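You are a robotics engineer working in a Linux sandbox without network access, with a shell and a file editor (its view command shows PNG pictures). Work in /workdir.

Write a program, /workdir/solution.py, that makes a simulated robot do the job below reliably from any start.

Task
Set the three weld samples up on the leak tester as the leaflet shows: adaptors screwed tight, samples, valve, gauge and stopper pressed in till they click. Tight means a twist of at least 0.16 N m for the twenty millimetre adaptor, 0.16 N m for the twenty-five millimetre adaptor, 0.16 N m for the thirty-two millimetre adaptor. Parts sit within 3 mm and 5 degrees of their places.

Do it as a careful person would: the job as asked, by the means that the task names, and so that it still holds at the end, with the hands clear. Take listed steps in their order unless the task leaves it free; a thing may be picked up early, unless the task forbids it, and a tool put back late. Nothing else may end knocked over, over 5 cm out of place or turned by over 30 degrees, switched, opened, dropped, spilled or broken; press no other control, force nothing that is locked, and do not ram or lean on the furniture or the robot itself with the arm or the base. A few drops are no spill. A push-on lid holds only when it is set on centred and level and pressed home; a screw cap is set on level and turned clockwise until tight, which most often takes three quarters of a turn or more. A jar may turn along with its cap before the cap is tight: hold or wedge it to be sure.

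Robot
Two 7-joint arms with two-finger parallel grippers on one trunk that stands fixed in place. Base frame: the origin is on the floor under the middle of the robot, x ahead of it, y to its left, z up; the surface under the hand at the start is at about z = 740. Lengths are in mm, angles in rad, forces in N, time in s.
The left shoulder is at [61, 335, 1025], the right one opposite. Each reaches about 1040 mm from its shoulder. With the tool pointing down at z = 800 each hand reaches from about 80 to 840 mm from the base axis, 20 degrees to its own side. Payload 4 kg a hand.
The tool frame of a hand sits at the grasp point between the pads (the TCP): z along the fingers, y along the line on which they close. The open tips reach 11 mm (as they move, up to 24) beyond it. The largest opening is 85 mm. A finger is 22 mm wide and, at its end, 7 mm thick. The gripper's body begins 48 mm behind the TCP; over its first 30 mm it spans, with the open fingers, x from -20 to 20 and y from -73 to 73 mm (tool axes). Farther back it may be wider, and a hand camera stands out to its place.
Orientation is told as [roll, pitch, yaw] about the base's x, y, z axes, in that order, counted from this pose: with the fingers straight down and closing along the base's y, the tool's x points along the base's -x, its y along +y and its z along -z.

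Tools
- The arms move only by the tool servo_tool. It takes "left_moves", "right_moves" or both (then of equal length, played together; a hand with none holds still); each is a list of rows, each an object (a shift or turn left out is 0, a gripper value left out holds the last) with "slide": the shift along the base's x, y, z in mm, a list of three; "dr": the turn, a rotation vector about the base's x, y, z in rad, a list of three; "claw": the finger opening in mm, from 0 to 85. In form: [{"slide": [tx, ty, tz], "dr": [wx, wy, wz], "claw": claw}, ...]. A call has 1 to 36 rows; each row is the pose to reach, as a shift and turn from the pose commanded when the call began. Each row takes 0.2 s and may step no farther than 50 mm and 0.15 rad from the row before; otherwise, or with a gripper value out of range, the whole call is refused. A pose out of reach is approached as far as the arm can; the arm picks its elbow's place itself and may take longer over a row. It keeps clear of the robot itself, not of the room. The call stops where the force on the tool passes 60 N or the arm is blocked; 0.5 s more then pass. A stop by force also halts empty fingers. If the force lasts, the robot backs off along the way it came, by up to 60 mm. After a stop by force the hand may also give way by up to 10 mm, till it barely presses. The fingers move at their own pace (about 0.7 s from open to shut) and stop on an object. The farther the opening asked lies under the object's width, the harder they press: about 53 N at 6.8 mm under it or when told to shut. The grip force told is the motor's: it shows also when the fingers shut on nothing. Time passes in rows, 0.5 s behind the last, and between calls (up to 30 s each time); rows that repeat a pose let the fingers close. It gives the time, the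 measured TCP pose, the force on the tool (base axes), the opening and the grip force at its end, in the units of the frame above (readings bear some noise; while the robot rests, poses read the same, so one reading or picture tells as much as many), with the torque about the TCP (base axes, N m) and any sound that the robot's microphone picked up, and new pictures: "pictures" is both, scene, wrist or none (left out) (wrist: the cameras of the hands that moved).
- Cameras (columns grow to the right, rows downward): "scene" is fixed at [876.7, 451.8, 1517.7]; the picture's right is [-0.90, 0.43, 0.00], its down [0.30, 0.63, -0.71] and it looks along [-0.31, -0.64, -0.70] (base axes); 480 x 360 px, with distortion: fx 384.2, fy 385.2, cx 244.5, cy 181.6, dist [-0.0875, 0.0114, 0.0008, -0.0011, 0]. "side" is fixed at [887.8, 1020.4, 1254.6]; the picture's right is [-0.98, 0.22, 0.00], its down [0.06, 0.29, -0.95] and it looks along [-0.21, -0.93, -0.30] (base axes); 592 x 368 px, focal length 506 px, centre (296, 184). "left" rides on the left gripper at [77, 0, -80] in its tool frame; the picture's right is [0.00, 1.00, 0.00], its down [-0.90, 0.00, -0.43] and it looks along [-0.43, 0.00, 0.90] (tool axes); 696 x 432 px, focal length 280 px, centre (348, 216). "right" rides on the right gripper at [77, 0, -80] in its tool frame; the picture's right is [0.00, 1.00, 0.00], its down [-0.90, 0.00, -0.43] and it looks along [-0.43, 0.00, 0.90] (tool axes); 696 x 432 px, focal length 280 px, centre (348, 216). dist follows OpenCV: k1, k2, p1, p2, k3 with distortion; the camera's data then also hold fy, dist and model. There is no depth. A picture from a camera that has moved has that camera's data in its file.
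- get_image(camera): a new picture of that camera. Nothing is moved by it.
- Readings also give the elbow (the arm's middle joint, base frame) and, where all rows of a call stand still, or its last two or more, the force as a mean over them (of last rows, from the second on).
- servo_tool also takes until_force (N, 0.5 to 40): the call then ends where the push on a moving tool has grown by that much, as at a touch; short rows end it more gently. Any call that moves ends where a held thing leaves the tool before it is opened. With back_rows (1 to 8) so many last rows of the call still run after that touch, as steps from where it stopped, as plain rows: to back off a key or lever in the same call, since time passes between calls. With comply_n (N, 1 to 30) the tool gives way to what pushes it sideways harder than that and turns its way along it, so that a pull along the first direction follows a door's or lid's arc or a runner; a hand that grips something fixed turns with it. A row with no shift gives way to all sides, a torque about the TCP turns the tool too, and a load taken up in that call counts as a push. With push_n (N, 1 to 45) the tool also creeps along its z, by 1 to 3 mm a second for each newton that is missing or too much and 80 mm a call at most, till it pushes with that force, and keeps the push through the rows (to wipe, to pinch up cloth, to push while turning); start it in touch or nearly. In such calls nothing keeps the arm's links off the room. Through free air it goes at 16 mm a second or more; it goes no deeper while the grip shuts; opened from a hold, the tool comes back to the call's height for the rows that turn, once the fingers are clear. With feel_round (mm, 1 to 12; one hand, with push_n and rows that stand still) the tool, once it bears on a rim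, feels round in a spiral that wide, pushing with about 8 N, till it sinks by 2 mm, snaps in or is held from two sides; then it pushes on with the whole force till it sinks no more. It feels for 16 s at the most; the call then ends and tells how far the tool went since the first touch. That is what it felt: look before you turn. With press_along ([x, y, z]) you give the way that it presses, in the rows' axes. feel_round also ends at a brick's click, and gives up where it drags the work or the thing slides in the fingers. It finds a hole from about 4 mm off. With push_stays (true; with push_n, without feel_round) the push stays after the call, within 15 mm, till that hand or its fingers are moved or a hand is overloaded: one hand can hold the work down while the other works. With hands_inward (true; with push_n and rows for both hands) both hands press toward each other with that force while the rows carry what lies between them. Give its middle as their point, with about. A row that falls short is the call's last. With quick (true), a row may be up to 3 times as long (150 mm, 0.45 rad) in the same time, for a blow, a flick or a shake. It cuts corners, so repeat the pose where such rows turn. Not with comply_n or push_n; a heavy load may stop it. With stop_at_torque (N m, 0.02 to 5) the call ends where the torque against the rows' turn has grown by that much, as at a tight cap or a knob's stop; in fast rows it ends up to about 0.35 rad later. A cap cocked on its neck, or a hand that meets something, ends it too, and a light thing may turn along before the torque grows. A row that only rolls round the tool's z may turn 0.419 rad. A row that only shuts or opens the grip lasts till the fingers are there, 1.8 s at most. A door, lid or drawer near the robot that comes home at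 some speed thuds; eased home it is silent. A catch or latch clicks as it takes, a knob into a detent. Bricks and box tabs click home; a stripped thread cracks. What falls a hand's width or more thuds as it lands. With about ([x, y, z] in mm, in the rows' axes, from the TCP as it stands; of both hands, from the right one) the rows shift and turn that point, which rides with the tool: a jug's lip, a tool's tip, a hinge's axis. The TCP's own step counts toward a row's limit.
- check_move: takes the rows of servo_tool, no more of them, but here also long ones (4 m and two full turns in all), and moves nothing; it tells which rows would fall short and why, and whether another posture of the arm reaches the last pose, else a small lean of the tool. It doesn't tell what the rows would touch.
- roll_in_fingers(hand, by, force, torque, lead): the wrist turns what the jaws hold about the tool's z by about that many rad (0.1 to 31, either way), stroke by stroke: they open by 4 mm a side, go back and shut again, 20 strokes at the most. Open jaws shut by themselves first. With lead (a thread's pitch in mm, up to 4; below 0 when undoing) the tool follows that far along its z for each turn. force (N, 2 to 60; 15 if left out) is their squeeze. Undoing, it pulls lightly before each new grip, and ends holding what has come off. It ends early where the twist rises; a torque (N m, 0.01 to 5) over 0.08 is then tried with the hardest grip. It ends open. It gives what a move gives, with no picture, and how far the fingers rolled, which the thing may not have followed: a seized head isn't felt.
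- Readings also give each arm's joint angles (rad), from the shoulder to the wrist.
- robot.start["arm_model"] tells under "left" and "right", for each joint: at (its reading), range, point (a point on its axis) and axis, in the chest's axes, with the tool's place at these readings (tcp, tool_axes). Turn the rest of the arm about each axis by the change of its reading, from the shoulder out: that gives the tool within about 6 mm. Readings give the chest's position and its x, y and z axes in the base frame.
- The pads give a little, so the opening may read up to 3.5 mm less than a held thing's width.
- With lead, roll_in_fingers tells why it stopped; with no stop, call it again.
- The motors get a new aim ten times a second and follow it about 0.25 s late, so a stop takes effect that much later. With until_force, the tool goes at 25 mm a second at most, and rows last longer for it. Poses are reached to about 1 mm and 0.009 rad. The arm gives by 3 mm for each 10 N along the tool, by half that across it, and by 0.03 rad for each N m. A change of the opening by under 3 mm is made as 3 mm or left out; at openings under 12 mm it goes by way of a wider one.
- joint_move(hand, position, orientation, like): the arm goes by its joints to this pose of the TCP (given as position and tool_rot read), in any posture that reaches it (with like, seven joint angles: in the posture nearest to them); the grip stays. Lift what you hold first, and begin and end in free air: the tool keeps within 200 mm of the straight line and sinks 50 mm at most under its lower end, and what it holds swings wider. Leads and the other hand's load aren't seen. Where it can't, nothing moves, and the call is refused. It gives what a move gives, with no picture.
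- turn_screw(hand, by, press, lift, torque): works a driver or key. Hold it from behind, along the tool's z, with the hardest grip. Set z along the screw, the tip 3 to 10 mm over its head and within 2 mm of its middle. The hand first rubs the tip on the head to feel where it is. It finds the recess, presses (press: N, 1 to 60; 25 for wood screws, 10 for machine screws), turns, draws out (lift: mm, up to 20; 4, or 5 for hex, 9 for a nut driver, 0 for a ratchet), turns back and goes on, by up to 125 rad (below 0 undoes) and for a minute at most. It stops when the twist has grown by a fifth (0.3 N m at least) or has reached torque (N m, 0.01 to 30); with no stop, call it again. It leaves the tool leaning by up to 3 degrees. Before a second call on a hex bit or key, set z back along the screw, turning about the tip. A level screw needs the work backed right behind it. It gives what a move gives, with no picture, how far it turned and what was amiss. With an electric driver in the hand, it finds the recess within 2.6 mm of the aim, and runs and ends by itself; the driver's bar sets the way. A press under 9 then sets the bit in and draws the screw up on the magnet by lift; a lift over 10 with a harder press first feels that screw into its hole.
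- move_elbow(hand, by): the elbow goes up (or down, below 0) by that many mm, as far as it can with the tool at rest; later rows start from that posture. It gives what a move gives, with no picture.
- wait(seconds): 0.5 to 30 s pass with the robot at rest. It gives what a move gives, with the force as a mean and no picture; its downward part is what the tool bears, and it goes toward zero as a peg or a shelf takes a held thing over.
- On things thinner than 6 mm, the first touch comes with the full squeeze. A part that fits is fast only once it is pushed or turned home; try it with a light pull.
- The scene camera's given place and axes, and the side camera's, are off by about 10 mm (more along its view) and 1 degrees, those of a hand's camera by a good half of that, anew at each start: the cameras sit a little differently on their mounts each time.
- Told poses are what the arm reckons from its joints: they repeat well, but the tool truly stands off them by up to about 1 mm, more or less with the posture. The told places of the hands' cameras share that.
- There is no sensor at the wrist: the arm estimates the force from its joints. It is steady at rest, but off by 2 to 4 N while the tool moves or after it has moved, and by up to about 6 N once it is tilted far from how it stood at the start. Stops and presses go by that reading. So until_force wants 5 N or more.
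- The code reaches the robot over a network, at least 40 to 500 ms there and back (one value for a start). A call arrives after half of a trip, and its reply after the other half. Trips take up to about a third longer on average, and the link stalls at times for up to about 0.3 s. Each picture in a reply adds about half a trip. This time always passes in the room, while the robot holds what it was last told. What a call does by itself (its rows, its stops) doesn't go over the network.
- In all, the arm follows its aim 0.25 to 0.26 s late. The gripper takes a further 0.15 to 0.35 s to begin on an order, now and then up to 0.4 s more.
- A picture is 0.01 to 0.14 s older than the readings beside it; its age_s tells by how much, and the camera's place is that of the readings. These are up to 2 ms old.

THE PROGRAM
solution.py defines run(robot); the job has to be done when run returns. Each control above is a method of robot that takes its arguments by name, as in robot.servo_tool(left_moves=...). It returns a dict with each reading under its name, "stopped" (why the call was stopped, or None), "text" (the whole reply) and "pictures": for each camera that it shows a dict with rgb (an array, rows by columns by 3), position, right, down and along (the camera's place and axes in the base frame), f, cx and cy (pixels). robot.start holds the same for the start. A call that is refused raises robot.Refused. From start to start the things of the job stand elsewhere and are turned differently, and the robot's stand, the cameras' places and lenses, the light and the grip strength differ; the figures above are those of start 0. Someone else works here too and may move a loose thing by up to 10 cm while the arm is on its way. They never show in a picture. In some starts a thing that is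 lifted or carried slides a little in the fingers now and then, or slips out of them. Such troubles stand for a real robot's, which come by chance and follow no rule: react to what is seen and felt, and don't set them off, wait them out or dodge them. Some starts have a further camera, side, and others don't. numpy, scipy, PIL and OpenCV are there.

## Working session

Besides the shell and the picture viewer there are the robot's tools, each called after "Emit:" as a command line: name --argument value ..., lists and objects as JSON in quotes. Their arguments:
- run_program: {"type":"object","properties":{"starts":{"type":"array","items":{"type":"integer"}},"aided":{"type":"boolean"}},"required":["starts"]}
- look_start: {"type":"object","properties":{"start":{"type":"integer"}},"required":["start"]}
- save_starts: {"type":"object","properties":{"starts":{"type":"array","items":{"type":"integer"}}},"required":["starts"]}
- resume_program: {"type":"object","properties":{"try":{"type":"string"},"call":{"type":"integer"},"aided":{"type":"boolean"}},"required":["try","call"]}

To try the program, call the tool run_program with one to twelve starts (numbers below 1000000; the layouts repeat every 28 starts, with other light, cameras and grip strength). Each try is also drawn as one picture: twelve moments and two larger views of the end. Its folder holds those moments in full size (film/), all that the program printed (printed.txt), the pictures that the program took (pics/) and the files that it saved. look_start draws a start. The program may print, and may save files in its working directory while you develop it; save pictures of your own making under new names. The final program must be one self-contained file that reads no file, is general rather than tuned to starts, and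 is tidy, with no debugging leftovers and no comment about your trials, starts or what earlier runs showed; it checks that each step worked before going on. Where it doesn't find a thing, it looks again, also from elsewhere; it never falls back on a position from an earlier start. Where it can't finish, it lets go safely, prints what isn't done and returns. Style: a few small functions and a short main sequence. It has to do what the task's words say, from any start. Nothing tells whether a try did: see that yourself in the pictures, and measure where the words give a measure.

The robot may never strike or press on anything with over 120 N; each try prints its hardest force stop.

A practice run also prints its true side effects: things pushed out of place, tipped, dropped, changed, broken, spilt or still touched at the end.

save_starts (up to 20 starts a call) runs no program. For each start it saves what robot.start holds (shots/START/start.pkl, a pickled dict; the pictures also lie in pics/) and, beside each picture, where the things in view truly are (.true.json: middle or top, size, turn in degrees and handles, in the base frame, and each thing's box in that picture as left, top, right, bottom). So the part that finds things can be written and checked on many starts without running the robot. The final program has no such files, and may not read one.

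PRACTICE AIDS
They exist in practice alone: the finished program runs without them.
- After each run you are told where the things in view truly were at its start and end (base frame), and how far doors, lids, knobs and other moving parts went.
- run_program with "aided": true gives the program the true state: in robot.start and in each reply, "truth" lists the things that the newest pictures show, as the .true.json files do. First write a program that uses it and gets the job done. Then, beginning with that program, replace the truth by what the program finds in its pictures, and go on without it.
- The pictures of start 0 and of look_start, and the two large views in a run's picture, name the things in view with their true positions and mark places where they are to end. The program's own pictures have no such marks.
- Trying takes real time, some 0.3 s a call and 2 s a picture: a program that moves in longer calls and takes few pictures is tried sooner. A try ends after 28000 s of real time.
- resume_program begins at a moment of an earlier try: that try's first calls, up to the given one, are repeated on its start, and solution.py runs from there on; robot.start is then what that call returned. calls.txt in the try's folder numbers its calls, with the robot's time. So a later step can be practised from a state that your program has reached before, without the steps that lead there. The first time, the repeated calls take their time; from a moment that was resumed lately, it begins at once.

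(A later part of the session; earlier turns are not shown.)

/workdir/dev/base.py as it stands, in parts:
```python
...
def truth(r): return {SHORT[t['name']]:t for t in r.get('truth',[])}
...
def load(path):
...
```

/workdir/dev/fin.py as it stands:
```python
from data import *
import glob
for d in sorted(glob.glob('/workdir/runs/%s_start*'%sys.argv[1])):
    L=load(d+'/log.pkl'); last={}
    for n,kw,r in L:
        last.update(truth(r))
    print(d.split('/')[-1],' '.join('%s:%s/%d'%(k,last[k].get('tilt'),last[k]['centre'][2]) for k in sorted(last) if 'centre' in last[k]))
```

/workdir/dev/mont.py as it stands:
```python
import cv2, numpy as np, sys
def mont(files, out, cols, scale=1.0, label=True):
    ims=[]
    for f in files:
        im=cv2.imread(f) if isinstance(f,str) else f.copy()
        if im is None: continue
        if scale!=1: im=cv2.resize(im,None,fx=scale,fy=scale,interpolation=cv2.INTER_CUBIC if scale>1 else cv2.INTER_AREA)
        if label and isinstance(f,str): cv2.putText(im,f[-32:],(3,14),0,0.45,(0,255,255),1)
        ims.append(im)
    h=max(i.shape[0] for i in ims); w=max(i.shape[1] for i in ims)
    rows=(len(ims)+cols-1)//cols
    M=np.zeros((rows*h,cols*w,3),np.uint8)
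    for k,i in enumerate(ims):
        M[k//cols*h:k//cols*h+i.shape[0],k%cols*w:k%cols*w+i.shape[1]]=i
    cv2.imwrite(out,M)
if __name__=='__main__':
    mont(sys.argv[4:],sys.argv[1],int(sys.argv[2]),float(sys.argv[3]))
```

View /workdir/runs/026_start35/film.png

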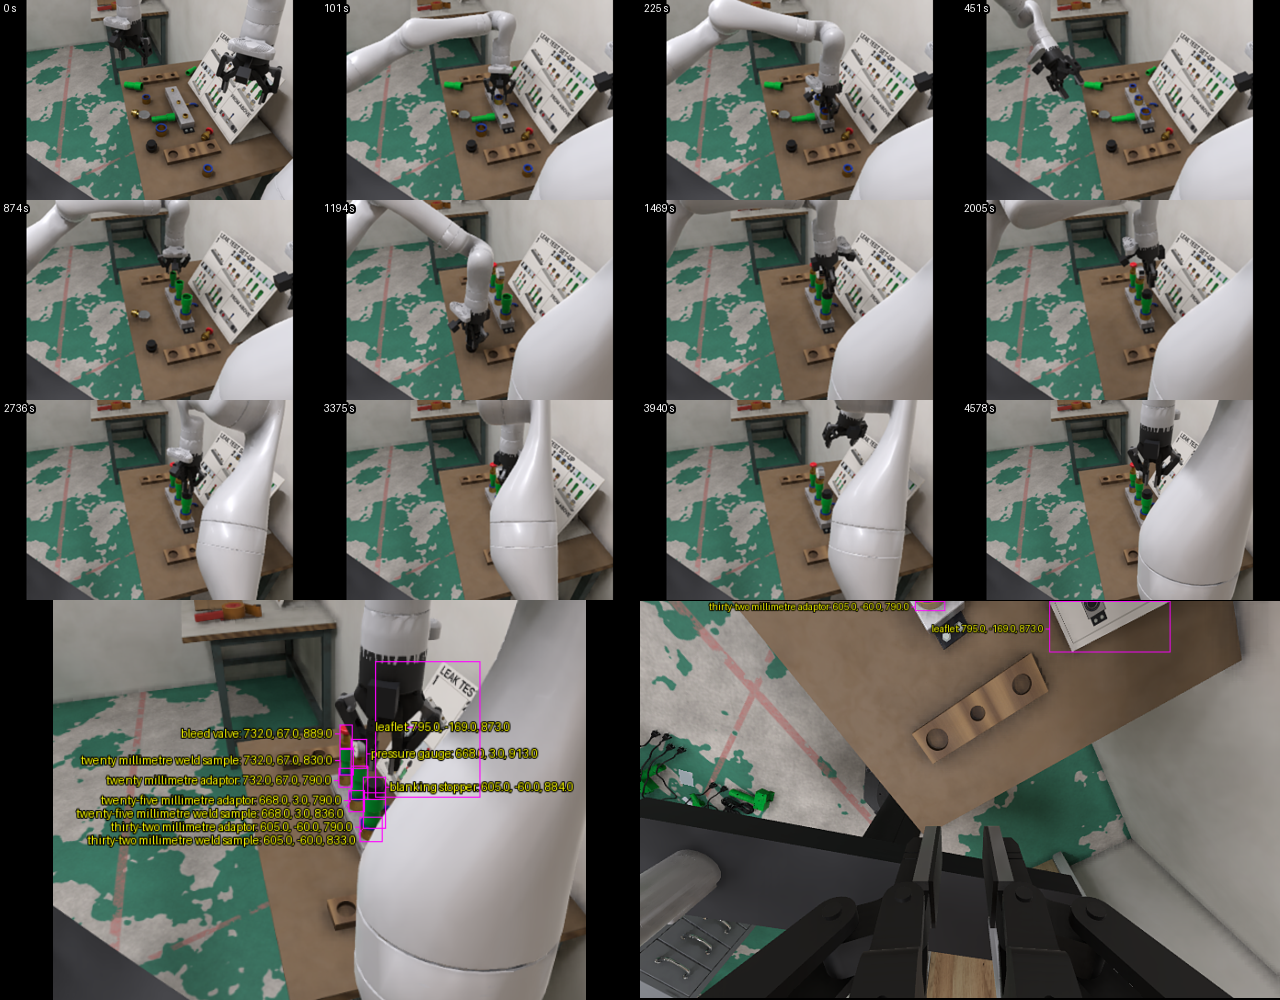

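```bash
cd /workdir; cat src/b_models.py src/c_vision.py
```

```text
# ---------------------------------------------------------------- the hand and its grips

PLAY = 4.0  # between each open finger and the part
LEANS = np.radians([0, 180] + [side * lean for side in (-1, 1)
                               for lean in (8, 16, 30, 40, 50, 60, 75, 90, 105, 120, 135, 150)])


def finger_reach(gap):
    """How far the finger tips stand beyond the tool's point at this opening."""
    return np.sqrt(57.15 ** 2 - (gap / 2 - 5.3) ** 2) - 32.6


def hand_solids(gap, play=0.0):
    """The gripper in its tool frame, with room to open by the play; the fingers' ends come first."""
    tip, inner, outer = finger_reach(gap), gap / 2, gap / 2 + play
    finger = [box((-11, 11), (inner, outer + 6.5), (tip - 37.5, tip)),
              box((-8, 8), (inner + 6.5, outer + 12.5), (tip - 45, tip - 6.5)),
              box((-14, 14), (inner + 2, outer + 31), (tip - 58, tip - 44)),
              box((-19, 19), (0, outer + 31), (-88, tip - 54))]
    return [solid for link in finger for solid in [link] + moved(spin(Z, PI), [link])] + [
        box((-20, 20), (-42, 42), (-100, -48)), box((-55, 40), (-30, 30), (-125, -85)),
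        tube(38, (-170, -100)), tube(46, (-340, -170)), box((62, 98), (-16, 16), (-140, -82)),
        box((35, 72), (-46, 46), (-168, -138))]


class Fingers:
    """Points on the gripper when it is shut to this width, with room to open by the play."""

    def __init__(self, width, play):
        self.width, self.opening, hand = width, width + 2 * play, hand_solids(width, play)
        self.fingers, self.body = skin(hand[:4], 7.5), skin(hand[4:], 22)
        self.hand = np.r_[self.fingers[::3], self.body]
        self.open_pads = skin(hand_solids(self.opening)[:2], 7.5)


class Grip(Fingers):
    """The ways to hold a part across one stretch of its axis, as tool poses in the part's frame."""

    def __init__(self, shape, low, high, width, cost=0.0, spins=circle(24)):
        super().__init__(width, PLAY)
        self.middle, tip = (low + high) / 2, finger_reach(width)
        height, lean, depth = grid(np.arange(low + 3, high, 6), LEANS, [1, 5, 9, 14]).T
        holds = shift(Z, height) @ spin(Y, PI + lean) @ shift(Z, depth - tip)
        across, _, along = carry(inv(holds), np.outer(np.arange(low, high) + 0.5, Z)).T
        contact = np.sum((abs(across) < 11) & (along < tip - 2) & (along > tip - 36), 0)
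        holds, spun = spin(Z, np.array(spins))[:, None] @ holds, spin(Z, spins[0]) @ holds
        free = (clearance(carry(spun, self.fingers), shape) > -0.3) & (clearance(carry(spun, self.body), shape) > 4)
        costs = cost + np.maximum(1 - contact / 22, 0) + (14 - depth) / 40
        usable = free & (contact >= 7)
        self.holds, self.costs = holds[:, usable].reshape(-1, 4, 4), np.tile(costs[usable], len(spins))


# ---------------------------------------------------------------- the things of the job

ENTERED = 8.0  # a part that is less than this over its seat has passed the rim of its base's mouth


class Thing:
    """Solids with a pose in the base frame; the pose is None as long as it isn't known."""

    def __init__(self, name, shape, pose=None):
        self.name, self.shape, self.pose, self.done = name, shape, pose, True

    @property
    def solids(self):
        return [] if self.pose is None else moved(self.pose, self.shape)


class Part(Thing):
    """A loose part. Its z axis runs from the end that is put in to the end that stays on top.

    It goes into its base's mouth (a point in the base's frame) by the given depth."""

    def __init__(self, name, shape, lying, grips, base, mouth, depth):
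        super().__init__(name, shape)
        self.base, self.mouth, self.depth = base, mouth, depth
        self.done, self.ready = False, False  # ready: set in, but not yet pressed home
        self.shifts, self.failures = 0, []
        self.crown = 2 * shape[-1].half[0] - 11  # the opening at which the finger tips stand on its top
        self.grips = [Grip(shape, *grip) for grip in grips]
        self.skin = skin(shape, 4)
        self.length = self.skin[:, 2].max()
        self.rests = np.array([self.grounded(spin(Y, lean)) for lean in np.radians([0, 180, lying])])

    def grounded(self, attitude):
        """The attitude, shifted so that the part stands or lies on z = 0 with its middle over 0."""
        pose = attitude @ shift(Z, -self.length / 2)
        return shift(Z, -carry(pose, self.skin)[:, 2].min()) @ pose

    @property
    def middle(self):
        return place_of(self.pose @ shift(Z, self.length / 2))

    @property
    def seat(self):
        """Its upright pose when it is home in its base."""
        return frame(place_of(self.base.pose @ frame(self.mouth)) - self.depth * Z)

    @property
    def in_mouth(self):
        x, y, z = carry(inv(self.seat) @ self.pose, np.outer([0, self.length], Z)).T
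        return np.hypot(x[0], y[0]) < 4 and z[0] < ENTERED and z[1] > 0.9 * self.length

    @property
    def wobbly(self):
        """Whether it is tall and stands on one end on the table."""
        return self.pose is not None and abs(self.pose[2, 2]) * self.length > 50 and self.middle[2] < TABLE_HEIGHT + 60

    def centre(self, height):
        """Take it to stand upright, so high over its seat."""
        self.pose = self.seat @ shift(Z, height) @ spin(Z, np.arctan2(self.pose[1, 0], self.pose[0, 0]))


class Adaptor(Part):
    def __init__(self, tester, bore, width):
        shape = [tube(width / 2, (0, 14), BRASS), tube(width / 2, (14, 28), BRASS, bore / 2 + 0.6),
                 tube(width / 2 - 1, (28, 32), BLUE, bore / 2 + 0.6)]
        mouth = (0, NIPPLES[bore][0], 43)
        super().__init__(f"{bore} mm adaptor", shape, -90, [(0, 28, width)], tester, mouth, 9)


class Sample(Part):
    def __init__(self, adaptor, bore, length, socket):
        neck = length - socket
        shape = [tube(bore / 2, (0, neck), GREEN), tube(bore / 2 + 4.5, (neck, length), GREEN)]
        grips = [(neck, length, bore + 9), (0, neck, bore, 0.3)]
        super().__init__(f"{bore} mm sample", shape, np.degrees(4.5 / neck) - 90, grips, adaptor, 32 * Z, 18)


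class Valve(Part):
    def __init__(self, sample):
        shape = [tube(9.8, (0, 12), BRASS), tube(14.5, (12, 26), BRASS), tube(8, (26, 44), BRASS),
                 tube(3, (44, 50), BRASS), tube(15, (50, 58), RED)]
        super().__init__("valve", shape, -89, [(12, 26, 29), (50, 58, 30)], sample, sample.length * Z, 11)


class Gauge(Part):
    """Its dial looks along its x axis; its bright rim mirrors the table."""

    def __init__(self, sample):
        case = moved(frame([0, 0, 56], PI / 2 * Y), [tube(25, (-9, 9), WOOD), tube(24, (-10, 10), GREY)])
        shape = [tube(12.3, (0, 12), BRASS), tube(17, (12, 26), BRASS), tube(6, (26, 31), BRASS)] + case
        grips = [(50, 62, 50, 0, [0, PI]), (42, 70, 20, 0.3, [PI / 2, -PI / 2]), (12, 26, 34, 0.5, [0, PI])]
        super().__init__("gauge", shape, -96, grips, sample, sample.length * Z, 11)
        self.crown = 0


class Stopper(Part):
    def __init__(self, sample):
        shape = [tube(15.8, (0, 12)), tube(20.5, (12, 26)), tube(15, (26, 40))]
        super().__init__("stopper", shape, -90, [(12, 26, 41), (26, 40, 30, 0.2)], sample, sample.length * Z, 11)


# In the tester's frame x points to the wall, y along the tester, and z = 0 is the table's top.
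NIPPLES = {20: (90, 6.6), 25: (0, 8.35), 32: (-90, 10.5)}  # bore: place along the tester, radius
TESTER = [box((-28, 28), (-125, 125), (0, 32), GREY)] + [
    tube(radius, (32, 43), BRASS, at=(0, along)) for along, radius in NIPPLES.values()]
TABLE = [box((-225, 325), (-385, 385), (-30, 0), WOOD)]
FITTINGS = [box((-22, 22), (-150, 150), (0, 7)), box((28, 78), (-7, 7), (0, 23), BLUE),
            box((-125, 75), (217, 273), (0, 17), WOOD), box((-125, 75), (-273, -217), (0, 17), WOOD)]
ROOM = [box((-2000, 2000), (-2000, 2000), (-500, 0)), box((325, 900), (-2000, 2000), (0, 2000)),
        box((-2000, 2000), (-2000, -1120), (0, 2000))]
UNSEEN = [box((90, 330), (-280, 280), (0, 275)), box((-235, 315), (-380, 380), (0, 100)),
          box((240, 900), (-2000, -500), (0, 2000)), box((240, 900), (500, 2000), (0, 2000))]
EASEL = frame([-96.5, 0, 4], PI / 6 * Y)
LEAFLET = moved(EASEL, [box((0, 2), (-210, 210), (0, 299), GREY)])
LEAFLET_ROOM = moved(EASEL, [box((-1, 25), (-211, 211), (-10, 302))])
ROBOT = [box((-130, 130), (-450, 450), (690, 760)), tube(70, (0, 1700))]


# ---------------------------------------------------------------- seeing

CAMERA = frame([77, 0, -79.3]) @ spin(Y, -0.4455) @ spin(Z, PI / 2)  # in the tool frame


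class View:
    """One picture; that of a hand's camera also knows the arm and how the hand stood."""

    def __init__(self, picture, arm=None):
        self.rgb, self.arm = np.asarray(picture["rgb"]), arm
        axes = np.transpose([picture["right"], picture["down"], picture["along"]])
        self.told = frame(picture["position"], Rotation.from_matrix(axes).as_rotvec())
        self.focal, self.middle = picture["f"], np.array([picture["cx"], picture["cy"]]) - 0.5
        self.bend = picture.get("dist", [0, 0])[:2]
        self.hand = moved(arm.pose, hand_solids(arm.gap)[:8]) if arm else []

    @property
    def pose(self):
        return self.told @ self.arm.mount.pose if self.arm else self.told

    def project(self, points):
        pose = self.pose
        local = (points - place_of(pose)) @ pose[:3, :3]
        flat = local[..., :2] / np.maximum(local[..., 2:], 1)
        if any(self.bend):
            square = np.minimum(np.sum(flat ** 2, -1, keepdims=True), 2)
            flat = flat * (1 + self.bend[0] * square + self.bend[1] * square ** 2)
        return (flat * self.focal + self.middle).astype(np.float32)

    def rays(self, pixels):
        return unit(np.c_[(pixels - self.middle) / self.focal, np.ones(len(pixels))]) @ self.pose[:3, :3].T

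    def shows(self, points, solids, colour=None):
        """Which points lie in the picture unhidden; with a colour: and before a thing of another."""
        eye, pixels = place_of(self.pose), self.project(points)
        share, hit = cast(eye, points, solids + self.hand)
        shown = (1 - share) * norm(points - eye, axis=1) < 1
        if colour is not None:
            shown &= np.array([solid.colour for solid in solids + self.hand] + [colour])[hit] != colour
        return shown & (pixels > 3).all(1) & (pixels < np.array(self.rgb.shape[1::-1]) - 4).all(1)

    def learn_colours(self, table):
        """How well each pixel suits each colour, judged against the colour of the table's top."""
        def over(value, low, high):
            return np.clip((value - low) / (high - low), 0, 1)

        self.light = cv2.GaussianBlur(self.rgb.astype(np.float32), (0, 0), 0.7) / np.float32(table.mean())
        level = np.log((self.light * table.mean() + 8) / (table + 8)).astype(np.float32)
        red, bright, blue = level[..., 0] - level[..., 1], level[..., 1], level[..., 2] - level[..., 1]
        neutral = over(blue - red, 0.12, 0.28) * over(red, -0.6, -0.4) * over(blue, 0.65, 0.45)
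        maps = {GREEN: over(red, -0.4, -0.8) * over(blue, 0.1, -0.2), BLUE: over(blue, 0.4, 0.65) * over(red, 0.3, 0),
                RED: over(red, 0.35, 0.7), BRASS: over(blue, -0.1, -0.3) * over(red, -0.5, -0.3),
                BLACK: np.maximum(neutral * over(bright, 0.2, -0.2), over(bright, -1, -1.4)),
                GREY: neutral * over(bright, -0.6, -0.2)}
        maps[WOOD] = over(np.hypot(red, blue), 0.25, 0.12)
        self.colours = [np.uint8(255 * maps[colour]) for colour in sorted(maps)]

    def suits(self, colours, pixels):
        """How well the pixels (last but one axis: one for each colour) suit the colours, 0 to 1."""
        result = np.zeros(pixels.shape[:-1], np.float32)
        for colour in set(colours):
            result[..., colours == colour] = sample(self.colours[colour], pixels[..., colours == colour, :]) / 255
        return result


def sample(image, pixels):
    flat = np.ascontiguousarray(pixels, np.float32).reshape(-1, pixels.shape[-2], 2)
    values = cv2.remap(image, flat, None, cv2.INTER_LINEAR)
    return values.reshape(pixels.shape[:-1] + image.shape[2:])


def guess_bench(views):
    """Roughly where the tester is: a pale bar of its size with the brown top all round it."""
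    def mean(image, size, ahead, left):
        return np.roll(cv2.blur(image, size), (-ahead, -left), (0, 1))

    cells = grid(range(-700, 700, 5), range(-700, 700, 5), [32]).reshape(280, 280, 3)
    found = []
    for heading in np.radians(range(-90, 90, 5)):
        points, score = carry(frame([550, 100, TABLE_HEIGHT], heading * Z), cells), 0
        for view in views:
            pale = np.log(view.rgb[..., 2].astype(np.float32) + 30)
            flat = cv2.remap(pale, view.project(points), None, cv2.INTER_LINEAR, borderMode=cv2.BORDER_REPLICATE)
            steps = [mean(flat, (16, 8), 0, v) - mean(flat, (16, 5), u, v) for u in (-11, 11) for v in (-16, 0, 16)]
            steps += [mean(flat, (16, 8), 0, 16 * end) - mean(flat, (5, 8), 0, 31 * end) for end in (-1, 1)]
            contrast = np.clip(np.sort(steps, 0)[:3].mean(0), 0, 0.7)
            score = score + cv2.dilate(contrast, np.ones((7, 7))) + 0.2 * contrast
        found.append((score.max(), frame(points.reshape(-1, 3)[score.argmax()] - 32 * Z, heading * Z)))
    return max(found, key=lambda entry: entry[0])[1]


def find_edges(view, thing, others, width):
    """Match the thing's visible edges with edges in the picture, up to width pixels to each side.

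    Gives the model's points, the edges' normals, the pixels found and how good each one is."""
    eye, own = place_of(view.pose), thing.solids
    step = max(norm(eye - place_of(thing.pose)) / 80, max(solid.half.max() for solid in own) / 25)
    points, directions = map(np.concatenate, zip(*(edges(solid, eye, step) for solid in own)))
    seen = view.shows(points, own + others)
    points, pixels = points[seen], view.project(points[seen])
    along = unit(view.project(points + directions[seen]) - pixels)
    normals = along @ np.array([[0, 1], [-1, 0]])
    solids = own + others
    hits = cast(eye, eye + view.rays(np.r_[pixels - 1.5 * normals, pixels + 1.5 * normals]), solids + view.hand)[1]
    hits = hits.reshape(2, -1)
    colours = np.array([solid.colour for solid in solids + view.hand] + [-1])[hits]
    sides = np.where(hits < len(own), colours, -1)
    keep = (sides.max(0) >= 0) & (hits.max(0) < len(solids))
    points, pixels, along, normals, sides = points[keep], pixels[keep], along[keep], normals[keep], sides[:, keep]
    worth = np.where(colours[0] == colours[1], 0.3, 1.0)[keep]
    if not keep.any():
        return points, normals, pixels, worth, worth
    offsets = np.arange(-width - 2, width + 2.1, 0.5)
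    lines = pixels + offsets[:, None, None] * normals
    profile = sum(sample(view.light, lines + aside * along) for aside in (-1.2, 0, 1.2)) / 3
    slope = norm(profile[2:] - profile[:-2], axis=2)
    before, here, after = slope[2:-4], slope[3:-3], slope[4:-2]
    merit = here / (here + 0.05 + 0.05 * profile[4:-4].mean(2)) * (here >= np.maximum(before, after))
    for side, other, beside in ((*sides, lines[:-8]), (*sides[::-1], lines[8:])):
        match = view.suits(np.where(side < 0, other, side), beside)
        merit = merit * (0.25 + 0.75 * np.where(side < 0, 1 - match, match))
    best = np.argmax(merit / (1 + (offsets[4:-4, None] / width) ** 2), 0), np.arange(len(points))
    peak = 0.25 * (after - before)[best] / np.maximum((2 * here - before - after)[best], 1e-6)
    found = pixels + (offsets[4:-4][best[0]] + np.clip(peak, -0.5, 0.5))[:, None] * normals
    return carry(inv(thing.pose), points), normals, found, merit[best], worth


def fit(things, views, others, loose, widths=(8, 5, 3, 2, 2)):
    """Move what is loose till the things' edges lie on those of the views; tell how well they do.

    loose lists (thing or camera mount, frame to move it in, spread of its six freedoms)."""
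    def put(change):
        for (item, pivot, spread), home, part in zip(loose, homes, change.reshape(-1, 6)):
            item.pose = pivot @ frame(*(part * spread).reshape(2, 3)) @ inv(pivot) @ home

    def misses(change):
        put(change)
        return np.concatenate([np.sum(normals * (view.project(carry(thing.pose, points)) - found), 1)
                               for view, thing, points, normals, found, _, _ in matches])

    homes, change = [item.pose for item, _, _ in loose], np.zeros(6 * len(loose))
    for width in widths:
        matches = [(view, thing, *find_edges(view, thing, others + [
            solid for other in things if other is not thing for solid in other.solids], width))
                   for view in views for thing in things]
        merit, worth = (np.concatenate([match[k] for match in matches]) for k in (5, 6))
        miss = misses(change)
        slopes = np.array([(misses(change + nudge) - miss) / 0.02 for nudge in 0.02 * np.eye(len(change))])
        step = np.zeros(len(change))
        for scale in (width / 2, width / 3, width / 4):
            weighted = slopes * merit * worth / (1 + ((miss + step @ slopes) / scale) ** 2) / width
            step = -np.linalg.solve(weighted @ slopes.T + np.eye(len(change)), weighted @ miss + change)
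        change = change + step
        miss = misses(change)
    return np.sum(worth * merit / (1 + miss ** 4)) / (worth.sum() + 10)


def guesses(part, rest, views, others, cells):
    """The likeliest poses of a part that rests in this way over one of the cells, by its colours."""
    eye, below = 5000 * Z, grid(range(-48, 49, 6), range(-24, 25, 6), [0])
    share, hit = cast(eye, below, moved(rest, part.shape))
    colours = np.array([solid.colour for solid in part.shape] + [WOOD])[hit]
    points = eye + (below[colours != WOOD] - eye) * share[colours != WOOD, None]
    colours = colours[colours != WOOD]
    weights = 1 / np.bincount(colours)[colours] / len(set(colours))
    telling = points[colours == colours.min()]
    anchor = telling[norm(telling - telling.mean(0), axis=1).argmin()]
    spots = cells + anchor[2] * Z
    suit = np.array([view.suits(np.array([colours.min()]), view.project(spots[:, None]))[:, 0] for view in views])
    spots, suit = spots[suit.max(0) > 0.5], suit[:, suit.max(0) > 0.5]
    seen = np.array([view.shows(spots, others, colours.min()) for view in views])
    support = (suit * seen).sum(0) / (seen.sum(0) + 0.5)
    best = np.argsort(-support)[:min(500, np.sum(support > 0.3))]
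    if not len(best):
        return []
    poses = frame(spots[best, None], np.outer(circle(20), Z)) @ frame(-anchor)
    score = np.zeros(poses.shape[:2])
    for view, shown in zip(views, seen[:, best]):
        if shown.any():
            score[shown] += view.suits(colours, view.project(carry(poses[shown], points))) @ weights
    score, poses = (score / (seen[:, best].sum(0)[:, None] + 0.5)).ravel(), poses.reshape(-1, 4, 4) @ rest
    ends, found = carry(poses, np.outer([0, part.length], Z)), []
    while len(found) < 3 and score.max() > 0.3:
        index = score.argmax()
        found.append(poses[index])
        score[norm(ends - ends[index], axis=2).max(1) < 25] = 0
    return found


def refine(part, views, others):
    """Fit a loose part to the nearest views that show it; tell how well it fits.

    If it fits about as well resting on the flat top under it, it is taken to do so."""
    marks = carry(part.pose, part.skin[::len(part.skin) // 12])
    views = [view for view in views if view.shows(marks, others).mean() > 0.5]
    views = sorted(views, key=lambda view: norm(place_of(view.pose) - part.middle))[:4]
    if not views:
        return 0
    widths = [width for width in (16, 10) if width * norm(place_of(views[0].pose) - part.middle) < 3000]
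    loose = (part, frame(part.middle), [5, 5, 3, 0.05, 0.05, 0.2])
    quality = fit([part], views, others, [loose], widths + [6, 4, 3, 2])
    free, ends = part.pose, np.outer([0, part.length], Z)
    ground = part.middle - Z * min(cast(part.middle, part.middle[None] - Z, others)[0][0], 1000)
    rests = (frame(ground, np.outer(circle(240), Z))[:, None] @ part.rests).reshape(-1, 4, 4)
    errors = norm(carry(rests, ends) - carry(free, ends), axis=2).max(1)
    if errors.min() < 4:
        part.pose = rests[np.argmin(errors - rests[:, :3, 0] @ free[:3, 0])]
        resting = fit([part], views, others, [(part, frame(part.middle), [3, 3, 0, 0, 0, 0.1])], (3, 2, 2))
        if resting > 0.85 * quality and clearance(carry(part.pose, part.skin), others) > -2:
            return resting
    part.pose = free
    return quality


def find_dial(gauge, views, others):
    """Turn the gauge's model round if the dial's fine marks show on its back, or none on its face."""
    votes = 0
    for view, side in itertools.product(views, (1, -1)):
        points = carry(gauge.pose, grid([10.1 * side], range(-13, 14), range(43, 70)))
        shown, bright = view.shows(points, gauge.solids + others), view.light[..., 1]
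        if shown.mean() > 0.5:
            pixels = view.project(points[shown])
            marks = sample(1 - (bright + 0.01) / (cv2.morphologyEx(bright, cv2.MORPH_CLOSE, np.ones((7, 7))) + 0.01), pixels)
            votes += side * cv2.contourArea(cv2.convexHull(pixels)) * min(np.percentile(marks, 90) - 0.09, 0.07)
    if votes < 0:
        gauge.pose = gauge.pose @ spin(Z, PI)


def search(part, views, others, cells):
    """Put the part where it best fits the views, over one of the cells; tell how well it fits."""
    def attempt(start):
        part.pose = start
        quality = refine(part, views, others)
        room = clearance(carry(part.pose, part.skin)[:, None], others)
        results.append((quality * (room.min() > -6 and np.median(room) > 0) - 0.05 * (part.pose[2, 2] < -0.5), part.pose))
        results.sort(key=lambda result: -result[0])

    results, known = [], [part.pose] * (part.pose is not None) + ([part.seat] if part.base.done else [])
    for start in known + [guess for rest in part.rests for guess in guesses(part, rest, views, others, cells)]:
        attempt(start)
    if not results:
        return 0
    part.pose = results[0][1]
    if abs(part.pose[2, 2]) < 0.5:
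        attempt(frame(part.middle, PI * Z) @ frame(-part.middle) @ part.pose)
    search.results = results  # DEV
    quality, part.pose = results[0]
    if isinstance(part, Gauge):
        find_dial(part, views, others)
    return quality
```

```bash
cd /workdir/dev; cat tq.py; python3 tq.py 026_start35 1185 1275 sto | cut -c1-200 | tail -22; python3 fin.py 026 | cut -c1-220
```

```text
from data import *
L=load('/workdir/runs/'+sys.argv[1]+'/log.pkl'); lo,hi=(float(x) for x in sys.argv[2:4]); key=sys.argv[4]
for k,(n,kw,r) in enumerate(L):
    h='left' if 'left_moves' in kw or kw.get('hand')=='left' else 'right'
    t=truth(r).get(key,{})
    if lo<=r['t']<=hi: print(k,r['t'],len(kw.get(h+'_moves',[])),[a[:6] for a in kw if 'moves' not in a],np.array(r[h+'_position']),'j7 %.2f'%r[h+'_joint angles'][6],np.array(r[h+'_force']),np.array(r[h+'_torque']),r[h+'_finger_gap'],(r['stopped'] or '')[11:17],r.get('heard',''),np.array(t.get('centre',[])),t.get('yaw',''),t.get('tilt',''))
457 1220.8 15 [] [490.1   7.5 979.2] j7 1.23 [0.9 0.5 1.2] [-0.15  0.14  0.06] 84.8   [539.  53. 760.] 5.0 180
458 1224.3 14 [] [571.7  88.6 981.9] j7 -0.26 [ 0.3 -0.5 -0.2] [ 0.1  -0.13  0.06] 84.8   [539.  53. 760.] 5.0 180
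459 1227.9 14 [] [641.6 158.6 984.6] j7 -1.64 [1.3 0.5 0. ] [-0.05 -0.08 -0.1 ] 84.8   [539.  53. 760.] 5.0 180
460 1228.8 1 ['pictur'] [641.5 158.5 984.5] j7 -1.64 [1.3 0.7 0.1] [-0.07 -0.05 -0.09] 84.8   [539.  53. 760.] 5.0 180
461 1233.1 17 [] [777.4 305.9 959.6] j7 0.61 [ 2.2 -0.5 -0.5] [ 0.05 -0.03  0.07] 84.8   [539.  53. 760.] 5.0 180
462 1234.1 1 ['pictur'] [777.3 305.7 959.7] j7 0.61 [ 2.  -0.5 -0.6] [ 0.05 -0.05  0.09] 84.8   [539.  53. 760.] 5.0 180
463 1237.8 14 [] [ 751.7  226.  1056.5] j7 0.70 [ 1.9  0.3 -1.8] [-0.24 -0.01  0.11] 84.8   [539.  53. 760.] 5.0 180
464 1238.7 1 ['pictur'] [ 751.6  226.1 1056.7] j7 0.70 [ 1.9  0.4 -1.8] [-0.25 -0.01  0.11] 84.8   [539.  53. 760.] 5.0 180
465 1241.9 11 [] [537.9 257.4 990.3] j7 1.93 [ 1.5  1.1 -0.2] [ 0.    0.12 -0.14] 84.8   [539.  53. 760.] 5.0 180
466 1242.8 1 ['pictur'] [538.1 257.6 990.4] j7 1.93 [ 1.6  1.1 -0.3] [ 0.    0.12 -0.16] 84.8   [539.  53. 760.] 5.0 180
467 1251.6 16 [] [539.9  53.5 848. ] j7 1.75 [1.6 0.  0.2] [-0.11  0.35 -0.08] 38.1   [539.  53. 760.] 5.0 180
468 1252.5 1 ['pictur'] [540.   53.6 848.3] j7 1.75 [ 1.4 -0.1  0.3] [-0.1   0.32 -0.07] 38.1   [539.  53. 760.] 5.0 180
469 1253.7 1 [] [541.   53.7 828.4] j7 1.75 [-0.1 -1.1  0.2] [ 0.16  0.02 -0.1 ] 38.1   [539.  53. 760.] 5.0 180
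470 1255.8 1 ['until_'] [540.9  53.7 792.9] j7 1.74 [ 0.  -0.2  1.1] [ 0.05 -0.12 -0.02] 38.1   [539.  53. 760.] 5.0 180
471 1257.2 1 [] [540.9  53.7 793.7] j7 1.74 [ 0.  -1.2  1.8] [ 0.16 -0.12 -0.08] 31.7   [539.  52. 760.] 5.0 180
472 1260.9 15 [] [566.3   4.3 988.6] j7 0.63 [ 0.6  0.2 -1.1] [0.02 0.1  0.02] 31.7   [566.   5. 955.] 71.0 174
473 1264.5 14 [] [602.1 -62.9 948.5] j7 -0.90 [ 0.2 -0.9  0.4] [0.12 0.21 0.03] 31.7   [605. -62. 915.] 158.0 179
474 1266.2 1 ['until_'] [601.5 -61.5 919.3] j7 -0.90 [2.  0.5 0.6] [ 0.21 -0.01 -0.04] 31.7   [604. -61. 886.] 158.0 180
475 1268.4 7 ['push_n', 'press_'] [601.9 -61.7 916.8] j7 -0.90 [0.8 2.4 8.6] [ 0.33  0.35 -0.07] 31.7   [604. -61. 884.] 158.0 180
476 1270.5 7 ['push_n', 'press_'] [602.  -61.8 916.7] j7 -0.90 [-0.1  3.9 15.7] [ 0.52  0.4  -0.08] 31.7   [604. -61. 884.] 158.0 180
477 1272.7 7 ['push_n', 'press_'] [601.6 -61.7 916.7] j7 -0.90 [2.2 0.6 2.1] [ 0.4  -0.12 -0.07] 31.7   [604. -61. 884.] 158.0 180
478 1274.3 1 [] [601.7 -62.2 916.7] j7 -0.90 [ 0.8 -1.3 -0.9] [ 0.4  -0.13 -0.02] 38.4   [604. -61. 884.] 159.0 180
026_start29 a20:0/790 a25:0/790 a32:0/790 gau:0/913 leaf:0/873 s20:0/830 s25:0/836 s32:0/833 sto:0/887 val:0/889
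026_start32 a20:0/790 a25:0/790 a32:0/790 gau:0/913 leaf:0/873 s20:0/830 s25:0/836 s32:0/833 sto:0/887 val:0/889
026_start33 a20:0/790 a25:0/790 a32:0/790 gau:0/913 leaf:0/873 s20:0/830 s25:0/836 s32:0/833 sto:0/887 val:0/889
026_start35 a20:0/790 a25:0/790 a32:0/790 gau:0/913 leaf:0/873 s20:0/830 s25:0/836 s32:0/833 sto:180/884 val:0/889
026_start39 a20:0/790 a25:0/790 a32:0/790 gau:0/913 leaf:0/873 s20:0/830 s25:0/836 s32:0/833 sto:0/887 val:0/889
026_start40 a20:0/790 a25:0/790 a32:0/790 gau:0/913 leaf:0/873 s20:0/830 s25:0/836 s32:0/833 sto:0/887 val:0/889
026_start42 a20:0/790 a25:0/790 a32:0/790 gau:0/913 leaf:0/873 s20:0/830 s25:0/836 s32:0/833 sto:0/887 val:0/889
026_start43 a20:0/790 a25:0/790 a32:0/790 gau:0/913 leaf:0/873 s20:0/830 s25:0/836 s32:0/833 sto:0/887 val:0/889
026_start47 a20:0/790 a25:0/790 a32:0/790 gau:0/913 leaf:0/873 s20:0/830 s25:0/836 s32:0/833 sto:0/887 val:1/890
026_start49 a20:0/790 a25:0/790 a32:0/790 gau:0/913 leaf:0/873 s20:0/830 s25:0/836 s32:0/833 sto:0/887 val:0/889
026_start56 a20:0/790 a25:0/790 a32:0/756 gau:96/755 leaf:0/873 s20:85/753 s25:86/756 s32:85/760 sto:0/760 val:89/755
026_start84 a20:0/790 a25:0/790 a32:0/756 gau:96/755 leaf:0/873 s20:85/753 s25:86/756 s32:85/760 sto:0/760 val:89/755
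```

```bash
cd /workdir; for f in runs/02[3-6]_*/dev.txt; do grep -A12 "fit_part stopper" $f | grep -E "fit_part stopper|push 9 |push 16" | head -6 | awk -v f=$(basename $(dirname $f)) '{printf "%s | ", $0} END {print f}' | sed -E 's/T -?[0-9.]+//g; s/  +/ /g' | cut -c1-260; done
```

```text
023_start11
024_start1
025_start28
1115 fit_part stopper right 30 1.3 [16. 16.] | push 9 1143.1 [-0.06 -1.49 2.77] F [-1.6 -2.3 8.3] gap 32.0 51.8 | push 16 1145.4 [ 0.54 -1.19 2.07] F [-2.9 -5.3 16. ] gap 32.0 51.8 | 025_start30
1136 fit_part stopper left 30 0.8 [0. 0.] | push 9 1163.3 [-0.34 -0.45 -0.04] F [-1.9 -2. 9. ] gap 31.4 41.6 | push 16 1165.4 [-0.34 -0.55 -1.04] F [-2.3 -2.6 15.6] gap 31.4 42.0 snap | 025_start31
1046 fit_part stopper left 30 1.0 [0. 0.] | push 9 1061.5 [-0.28 -0.53 0.49] F [-0.1 -0.4 7.8] gap 31.6 37.1 | push 16 1063.5 [-0.08 -0.63 0.19] F [-2.9 1.3 15.7] gap 31.6 36.8 | 025_start34
1059 fit_part stopper left 30 1.1 [16. 16.] | push 9 1080.8 [-0.16 -0.5 0.75] F [-1.4 2.7 8.4] gap 31.6 36.5 | push 16 1082.8 [-0.06 -0.4 0.05] F [-3.7 4.3 16.4] gap 31.6 36.7 | 025_start36
891 fit_part stopper left 30 2.2 [16. 16.] | push 9 912.1 [ 0.19 -0.4 0.15] F [-3.5 2.2 9.2] gap 31.9 42.0 | push 16 914.1 [-0.11 -0.1 -1.15] F [-7.1 1.6 16.2] gap 31.9 41.7 snap | 025_start37
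904 fit_part stopper left 30 1.5 [16. 16.] | push 9 926.6 [-0.09 -1.27 0.22] F [-1.4 -2.8 8. ] gap 31.9 46.1 | push 16 928.7 [-0.99 -1.37 -0.78] F [-4.1 -2.1 13.6] gap 31.9 46.2 snap | 025_start38
890 fit_part stopper right 30 0.8 [0. 0.] | push 9 913.0 [ 0.15 -0.46 0.69] F [-1.6 0.1 9.5] gap 31.6 44.4 | push 16 915.0 [0.55 0.24 0.69] F [-2.5 -1.8 15.9] gap 31.6 44.6 | 025_start41
804 fit_part stopper left 30 0.8 [0. 0.] | push 9 838.0 [1.02 0.2 0.48] F [-1. -0.8 8.5] gap 31.7 47.3 | push 16 840.1 [ 0.82 -0.5 -0.72] F [-1.3 0. 15. ] gap 31.7 47.0 snap | 025_start44
1148 fit_part stopper left 30 0.8 [0. 0.] | push 9 1167.1 [1.15 0.5 0.79] F [0.1 2.4 7.9] gap 32.0 46.7 | push 16 1169.4 [0.85 0.5 0.59] F [ 0.7 2.2 16.1] gap 32.0 47.4 | 025_start45
904 fit_part stopper right 30 1.6 [16. 16.] | push 9 931.8 [-0.83 -1.59 0.64] F [ 1.6 -2.7 9.6] gap 31.4 56.2 | push 16 933.7 [-0.63 -1.49 0.44] F [-2.7 -6.3 16. ] gap 31.4 55.9 | 025_start46
1009 fit_part stopper right 30 1.1 [16. 16.] | push 9 1040.4 [-0.51 -2.49 -0.2 ] F [ 0.3 -2.2 9.4] gap 31.7 49.0 | push 16 1042.4 [-0.51 -1.89 -0.2 ] F [-4.4 -6.9 15.5] gap 31.7 48.0 | 025_start48
1110 fit_part stopper right 30 0.8 [0. 0.] | 1171 fit_part stopper right 30 0.8 [0. 0.] | push 9 1204.4 [0.24 0.73 0.52] F [-1.1 -0.6 8.8] gap 32.0 37.2 | push 16 1206.7 [0.24 0.73 0.32] F [-2.3 -0.3 15. ] gap 32.0 37.1 | 026_start29
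1258 fit_part stopper left 30 1.1 [16. 16.] | push 9 1274.3 [ 0.53 -0.39 0.81] F [0.5 1.6 9.1] gap 31.7 41.8 | push 16 1276.3 [ 0.43 -0.49 0.71] F [ 0.3 2.5 15.1] gap 31.7 42.2 | 026_start32
1094 fit_part stopper left 30 1.1 [16. 16.] | push 9 1117.9 [-0.22 -0.33 1.27] F [-4.8 1.7 8.1] gap 32.0 44.6 | push 16 1120.0 [-0.32 -0.23 1.07] F [-6.7 1.9 16. ] gap 32.0 44.6 | 026_start33
1180 fit_part stopper left 30 1.1 [8. 8.] | 1243 fit_part stopper left 30 1.1 [8. 8.] | push 9 1268.4 [ 0.32 0.62 -3.71] F [0.8 2.4 8.6] gap 31.7 36.8 | push 16 1270.5 [ 0.42 0.52 -3.81] F [-0.1 3.9 15.7] gap 31.7 36.1 | 1422 fit_part stopper left 30 1.1 [8. 8
1023 fit_part stopper left 30 1.1 [16. 16.] | push 9 1042.8 [ 0.65 -0.06 0.34] F [0.1 2.9 9.8] gap 31.6 56.3 | push 16 1044.8 [0.35 0.04 0.14] F [ 0.4 3.7 16.4] gap 31.6 55.7 | 026_start39
1370 fit_part stopper right 30 1.1 [8. 8.] | push 9 1398.5 [-0.06 0.12 -0.19] F [-2.3 -1.1 8. ] gap 31.5 37.4 | push 16 1400.7 [ 0.04 0.22 -0.39] F [-5.3 -2.9 15.4] gap 31.5 36.9 | 026_start40
978 fit_part stopper left 30 1.5 [16. 16.] | push 9 1001.0 [ 0.6 -0.47 0.36] F [ 0.2 -0.6 10. ] gap 31.5 48.4 | push 16 1003.3 [ 0.4 0.13 -0.64] F [ 0.1 -1.4 15.5] gap 31.5 48.6 snap | 026_start42
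942 fit_part stopper left 30 1.1 [8. 8.] | push 9 965.1 [ 0.21 -0.49 0.77] F [-1.6 1. 8. ] gap 31.5 51.0 | push 16 967.3 [ 0.11 -0.49 0.67] F [-1.9 0.8 15.6] gap 31.5 51.0 | 026_start43
1365 fit_part stopper left 30 0.8 [0. 0.] | push 9 1390.5 [-0.11 -1.18 1.61] F [-5.1 0.8 8.2] gap 32.0 36.9 | push 16 1392.5 [-0.11 -0.88 1.51] F [-7.4 -1.8 15.3] gap 32.0 37.1 | 026_start47
1062 fit_part stopper left 30 1.8 [16. 16.] | push 9 1088.5 [ 0.65 -0.33 4.79] F [-0.8 -1.3 8.1] gap 31.2 45.6 | push 16 1090.7 [ 0.55 -0.03 4.59] F [-1.4 -2.5 16.5] gap 31.2 45.4 | 026_start49
026_start56
026_start84
```

```bash
cd /workdir/dev; cat data.py; cat > t50.py <<'E'
from data import *
import cv2
tiles=[]
for run,t0 in (('026_start35',1180),('026_start35',1243),('026_start43',942),('026_start39',1023)):
    L=load('/workdir/runs/'+run+'/log.pkl')
    for n,kw,r in L:
        if r['t']>t0+1 and r.get('pictures'):
            c=list(r['pictures'].values())[0]; im=cv2.imdecode(c['png'],1)
            p=np.array(truth(r)['sto']['centre'])-c['position']
            u=c['f']*p@c['right']/(p@c['along'])+c['cx']; v=c['f']*p@c['down']/(p@c['along'])+c['cy']
            u,v=int(u),int(v); im=np.pad(im,((60,60),(60,60),(0,0)))
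            tiles.append(cv2.resize((255*(im[v:v+120,u:u+120]/255)**0.6).astype(np.uint8),None,fx=3,fy=3,interpolation=cv2.INTER_CUBIC)); break
cv2.imwrite('m.png',np.hstack(tiles))
E
python3 t50.py; cd ..; for f in runs/02[0-6]_*/dev.txt; do grep -A7 "press_part stopper" $f | grep -E "press_part stopper|push 1[07] |snap" | head -4 | awk -v f=$(basename $(dirname $f)) '{printf "%s | ", $0} END {if (NR) print f}' | sed -E 's/F \[[^]]*\] T -?[0-9.]+ gap [0-9.]+ [0-9.]+//g; s/  +/ /g' | cut -c1-230; done
```

```text
import sys,glob,pickle,time,types,os; sys.path.insert(0,'/workdir/dev')
import numpy as np, cv2
from base import load, truth, SHORT
from mont import mont
import prog as P
from prog import *
np.set_printoptions(precision=2,suppress=True,linewidth=170)
KEYS='s32 s25 s20 a32 a25 a20 val gau sto'.split()
class Fake:
    class Refused(Exception): pass
    def __init__(s,start): s.start=start; s.next=None
    def servo_tool(s,**k): return s.next
def open_cell(path,bench=None):
    """cell + all views of a logged run"""
    L=load(path+'/log.pkl'); robot=Fake(L[0][2])
    if bench is not None: old=P.guess_bench; P.guess_bench=lambda v:bench
    cell=Cell(robot)
    if bench is not None: P.guess_bench=old
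    views=[]; T={}
    for k,(n,kw,r) in enumerate(L):
        if 'truth' in r: T={**truth(r),**T}
        if k:
            for arm in cell.arms:
                if arm.side in r.get('pictures',{}):
                    robot.next=r; v=cell.photo(arm); v.k=k; v.truth=truth(r); v.tool=arm.pose; v.gap=arm.gap; views.append(v)
    cell.by=dict(zip(KEYS,cell.parts))
    return cell,views,T,L
def survey_path(s): return sorted(glob.glob(f'/workdir/runs/01[0-4]_start{s}'))[-1]
def draw(v,things,others=[],scale=1,img=None,found=0):
    im=cv2.resize(v.rgb[...,::-1].copy(),None,fx=scale,fy=scale,interpolation=cv2.INTER_CUBIC) if img is None else img
    for t in things:
        if t.pose is None: continue
        pts,n,f,m,w=find_edges(v,t,others+[s for o in things if o is not t for s in o.solids],found or 2)
        for p,q,mm in zip(v.project(carry(t.pose,pts)),f,m):
            x,y=np.round((p+.5)*scale-.5).astype(int); im[y,x]=(255,0,255)
            if scale>2: cv2.circle(im,(x,y),1,(255,0,255),-1)
            if found and mm>0.2:
                x,y=np.round((q+.5)*scale-.5).astype(int); cv2.circle(im,(x,y),1 if scale>2 else 0,(0,255,255),-1)
    return im
def crop(v,im,point,size,scale):
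    p=(v.project(np.array(point,float))+.5)*scale-.5
    return cv2.getRectSubPix(im,(size*scale,size*scale),(float(round(p[0])),float(round(p[1]))))
PAL=np.array([[0,255,0],[255,60,0],[0,0,255],[255,255,255],[255,0,255],[0,200,255],[40,60,80]])
def classes(v): return np.clip(np.tensordot(np.dstack(v.colours)/255,PAL,1),0,255).astype(np.uint8)
1460 press_part stopper left 19.0 0.0 [0. 0.] | push 30 1473.9 [418.9 434.8 930.6] snap | pressed 1473.9 [ 0.35 0.03 -0.65] snap | 020_start17
1286 press_part stopper left 19.0 0.0 [0. 0.] | push 30 1300.7 [570.6 334.8 930.7] snap | pressed 1300.7 [ 0.93 -0.79 -0.63] snap | 020_start19
1642 press_part stopper right 19.0 0.0 [0. 0.] | push 30 1653.6 [ 620. -116.3 930.9] snap | pressed 1653.6 [ 0.09 -0.01 -0.41] snap | 020_start2
1827 press_part stopper left 19.0 0.0 [0. 0.] | push 45 1846.8 [569.6 -26.3 930.2] snap | pressed 1846.8 [ 0.03 -1.4 -1.13] snap | 022_start11
1174 press_part stopper right 19.0 0.0 [0. 0.] | push 30 1185.3 [ 604.7 -131. 932.1] snap | pressed 1185.3 [0.21 0.4 0.71] snap | 022_start12
1170 press_part stopper left 19.0 0.0 [0. 0.] | push 30 1184.2 [419.5 284.7 930.7] snap | pressed 1184.2 [ 0.26 -0.23 -0.74] snap | 022_start14
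986 press_part stopper left 19.0 0.0 [0. 0.] | push 30 1001.8 [ 519.9 -114.9 930.8] snap | pressed 1001.8 [-0.12 -0.05 -0.56] snap | 022_start15
1137 press_part stopper left 19.0 0.0 [0. 0.] | push 30 1145.6 [471.4 286.4 931.2] snap | pressed 1145.6 [ 0.14 0.66 -0.12] snap | 022_start24
1393 press_part stopper left 19.0 0.0 [0. 0.] | push 30 1403.6 [570.9 -24.9 931.1] snap | pressed 1403.6 [ 0.79 -0.42 -0.21] snap | 022_start5
1215 press_part stopper left 19.0 0.1 [9. 9.] | 1678 press_part stopper left 19.0 0.1 [9. 9.] | push 30 1686.9 [610.2 -62.3 932.6] snap | pressed 1686.9 [-0.11 -0.39 -0.11] snap | 022_start7
1155 press_part stopper right 19.0 0.0 [0. 0.] | push 10 1165.5 [ 0.52 -0.06 0.87] | push 17 1167.8 [0.32 0.24 0.77] | push 24 1170.3 [-0.08 -0.06 -0.33] snap | 025_start30
1072 press_part stopper left 19.0 0.0 [0. 0.] | push 10 1081.3 [ 0.92 -1.03 0.92] | push 17 1083.2 [ 0.32 -0.83 0.72] | push 24 1085.2 [ 0.32 -0.53 -0.18] snap | 025_start34
1091 press_part stopper left 19.0 0.0 [0. 0.] | push 10 1099.7 [0.68 0.19 0.65] | push 17 1101.7 [ 0.48 -0.01 0.55] | push 31 1106.4 [-0.22 -1.31 -0.65] snap | 025_start36
923 press_part stopper right 19.0 0.0 [0. 0.] | push 10 932.0 [1.05 0.04 0.22] | push 17 934.1 [ 0.75 -0.16 0.12] | push 31 938.2 [ 0.55 -0.06 -1.08] snap | 025_start41
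1179 press_part stopper left 19.0 0.0 [0. 0.] | push 10 1194.1 [0.25 0.2 1.01] | push 17 1196.4 [0.45 0.4 0.71] | push 31 1201.1 [ 0.05 0.5 -0.19] snap | 025_start45
942 press_part stopper right 19.0 0.0 [0. 0.] | push 10 954.2 [0.38 0.09 0.54] | push 17 956.2 [-0.02 0.09 0.44] | push 31 960.1 [-0.22 -0.01 -0.46] snap | 025_start46
1051 press_part stopper right 19.0 0.0 [0. 0.] | push 10 1065.5 [-0.05 -0.28 0.8 ] | push 17 1067.5 [-0.05 -0.08 0.6 ] | push 31 1071.6 [-0.65 0.32 -0.4 ] snap | 025_start48
1216 press_part stopper right 19.0 0.0 [0. 0.] | push 10 1230.0 [0.24 0.63 0.25] | push 17 1232.4 [0.34 0.43 0.05] | push 24 1234.7 [-0.16 0.23 -0.75] snap | 026_start29
1284 press_part stopper left 19.0 0.4 [17. 17.] | push 10 1293.2 [ 1.44 -0.74 0.85] | push 17 1295.1 [ 1.24 -0.64 0.75] | push 24 1297.1 [ 0.44 -0.04 -0.35] snap | 026_start32
1130 press_part stopper left 19.0 0.0 [0. 0.] | push 10 1138.3 [0.4 0.13 0.67] | push 17 1140.4 [ 0.4 -0.07 0.47] | push 24 1143.1 [ 0.1 0.03 -0.43] snap | 026_start33
1280 press_part stopper left 19.0 0.1 [9. 9.] | push 10 1288.1 [ 0.58 -0.7 -3.44] | push 17 1290.3 [ 0.48 -0.6 -3.44] | 1455 press_part stopper left 19.0 0.1 [9. 9.] | 026_start35
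1053 press_part stopper left 19.0 0.0 [0. 0.] | push 10 1062.2 [ 0.01 -0.33 0.84] | push 17 1064.2 [ 0.01 -0.33 0.64] | push 24 1066.2 [-0.39 -0.33 0.04] snap | 026_start39
1409 press_part stopper right 19.0 0.0 [0. 0.] | push 10 1422.3 [1.4 0.27 0.55] | push 17 1424.5 [ 0.3 0.37 -0.55] snap | 026_start40
976 press_part stopper left 19.0 0.0 [0. 0.] | push 10 991.4 [ 0.86 -0.83 0.51] | push 17 993.6 [ 0.66 -0.63 0.31] | push 24 995.7 [ 0.46 -0.43 -0.49] snap | 026_start43
1402 press_part stopper left 19.0 0.0 [0. 0.] | push 10 1415.3 [0.09 0.12 1.23] | push 17 1417.4 [0.09 0.02 1.13] | push 24 1419.4 [-1.21 0.02 0.23] snap | 026_start47
1100 press_part stopper left 19.0 0.0 [0. 0.] | push 10 1113.8 [ 0.14 -0.97 0.39] | push 17 1116.0 [ 0.24 -0.77 0.19] | push 24 1118.2 [-0.06 -1.07 -0.91] snap | 026_start49Traceback (most recent call last):
  File "/workdir/dev/t50.py", line 8, in <module>
    c=list(r['pictures'].values())[0]; im=cv2.imdecode(c['png'],1)
                                                       ~^^^^^^^
KeyError: 'png'
```

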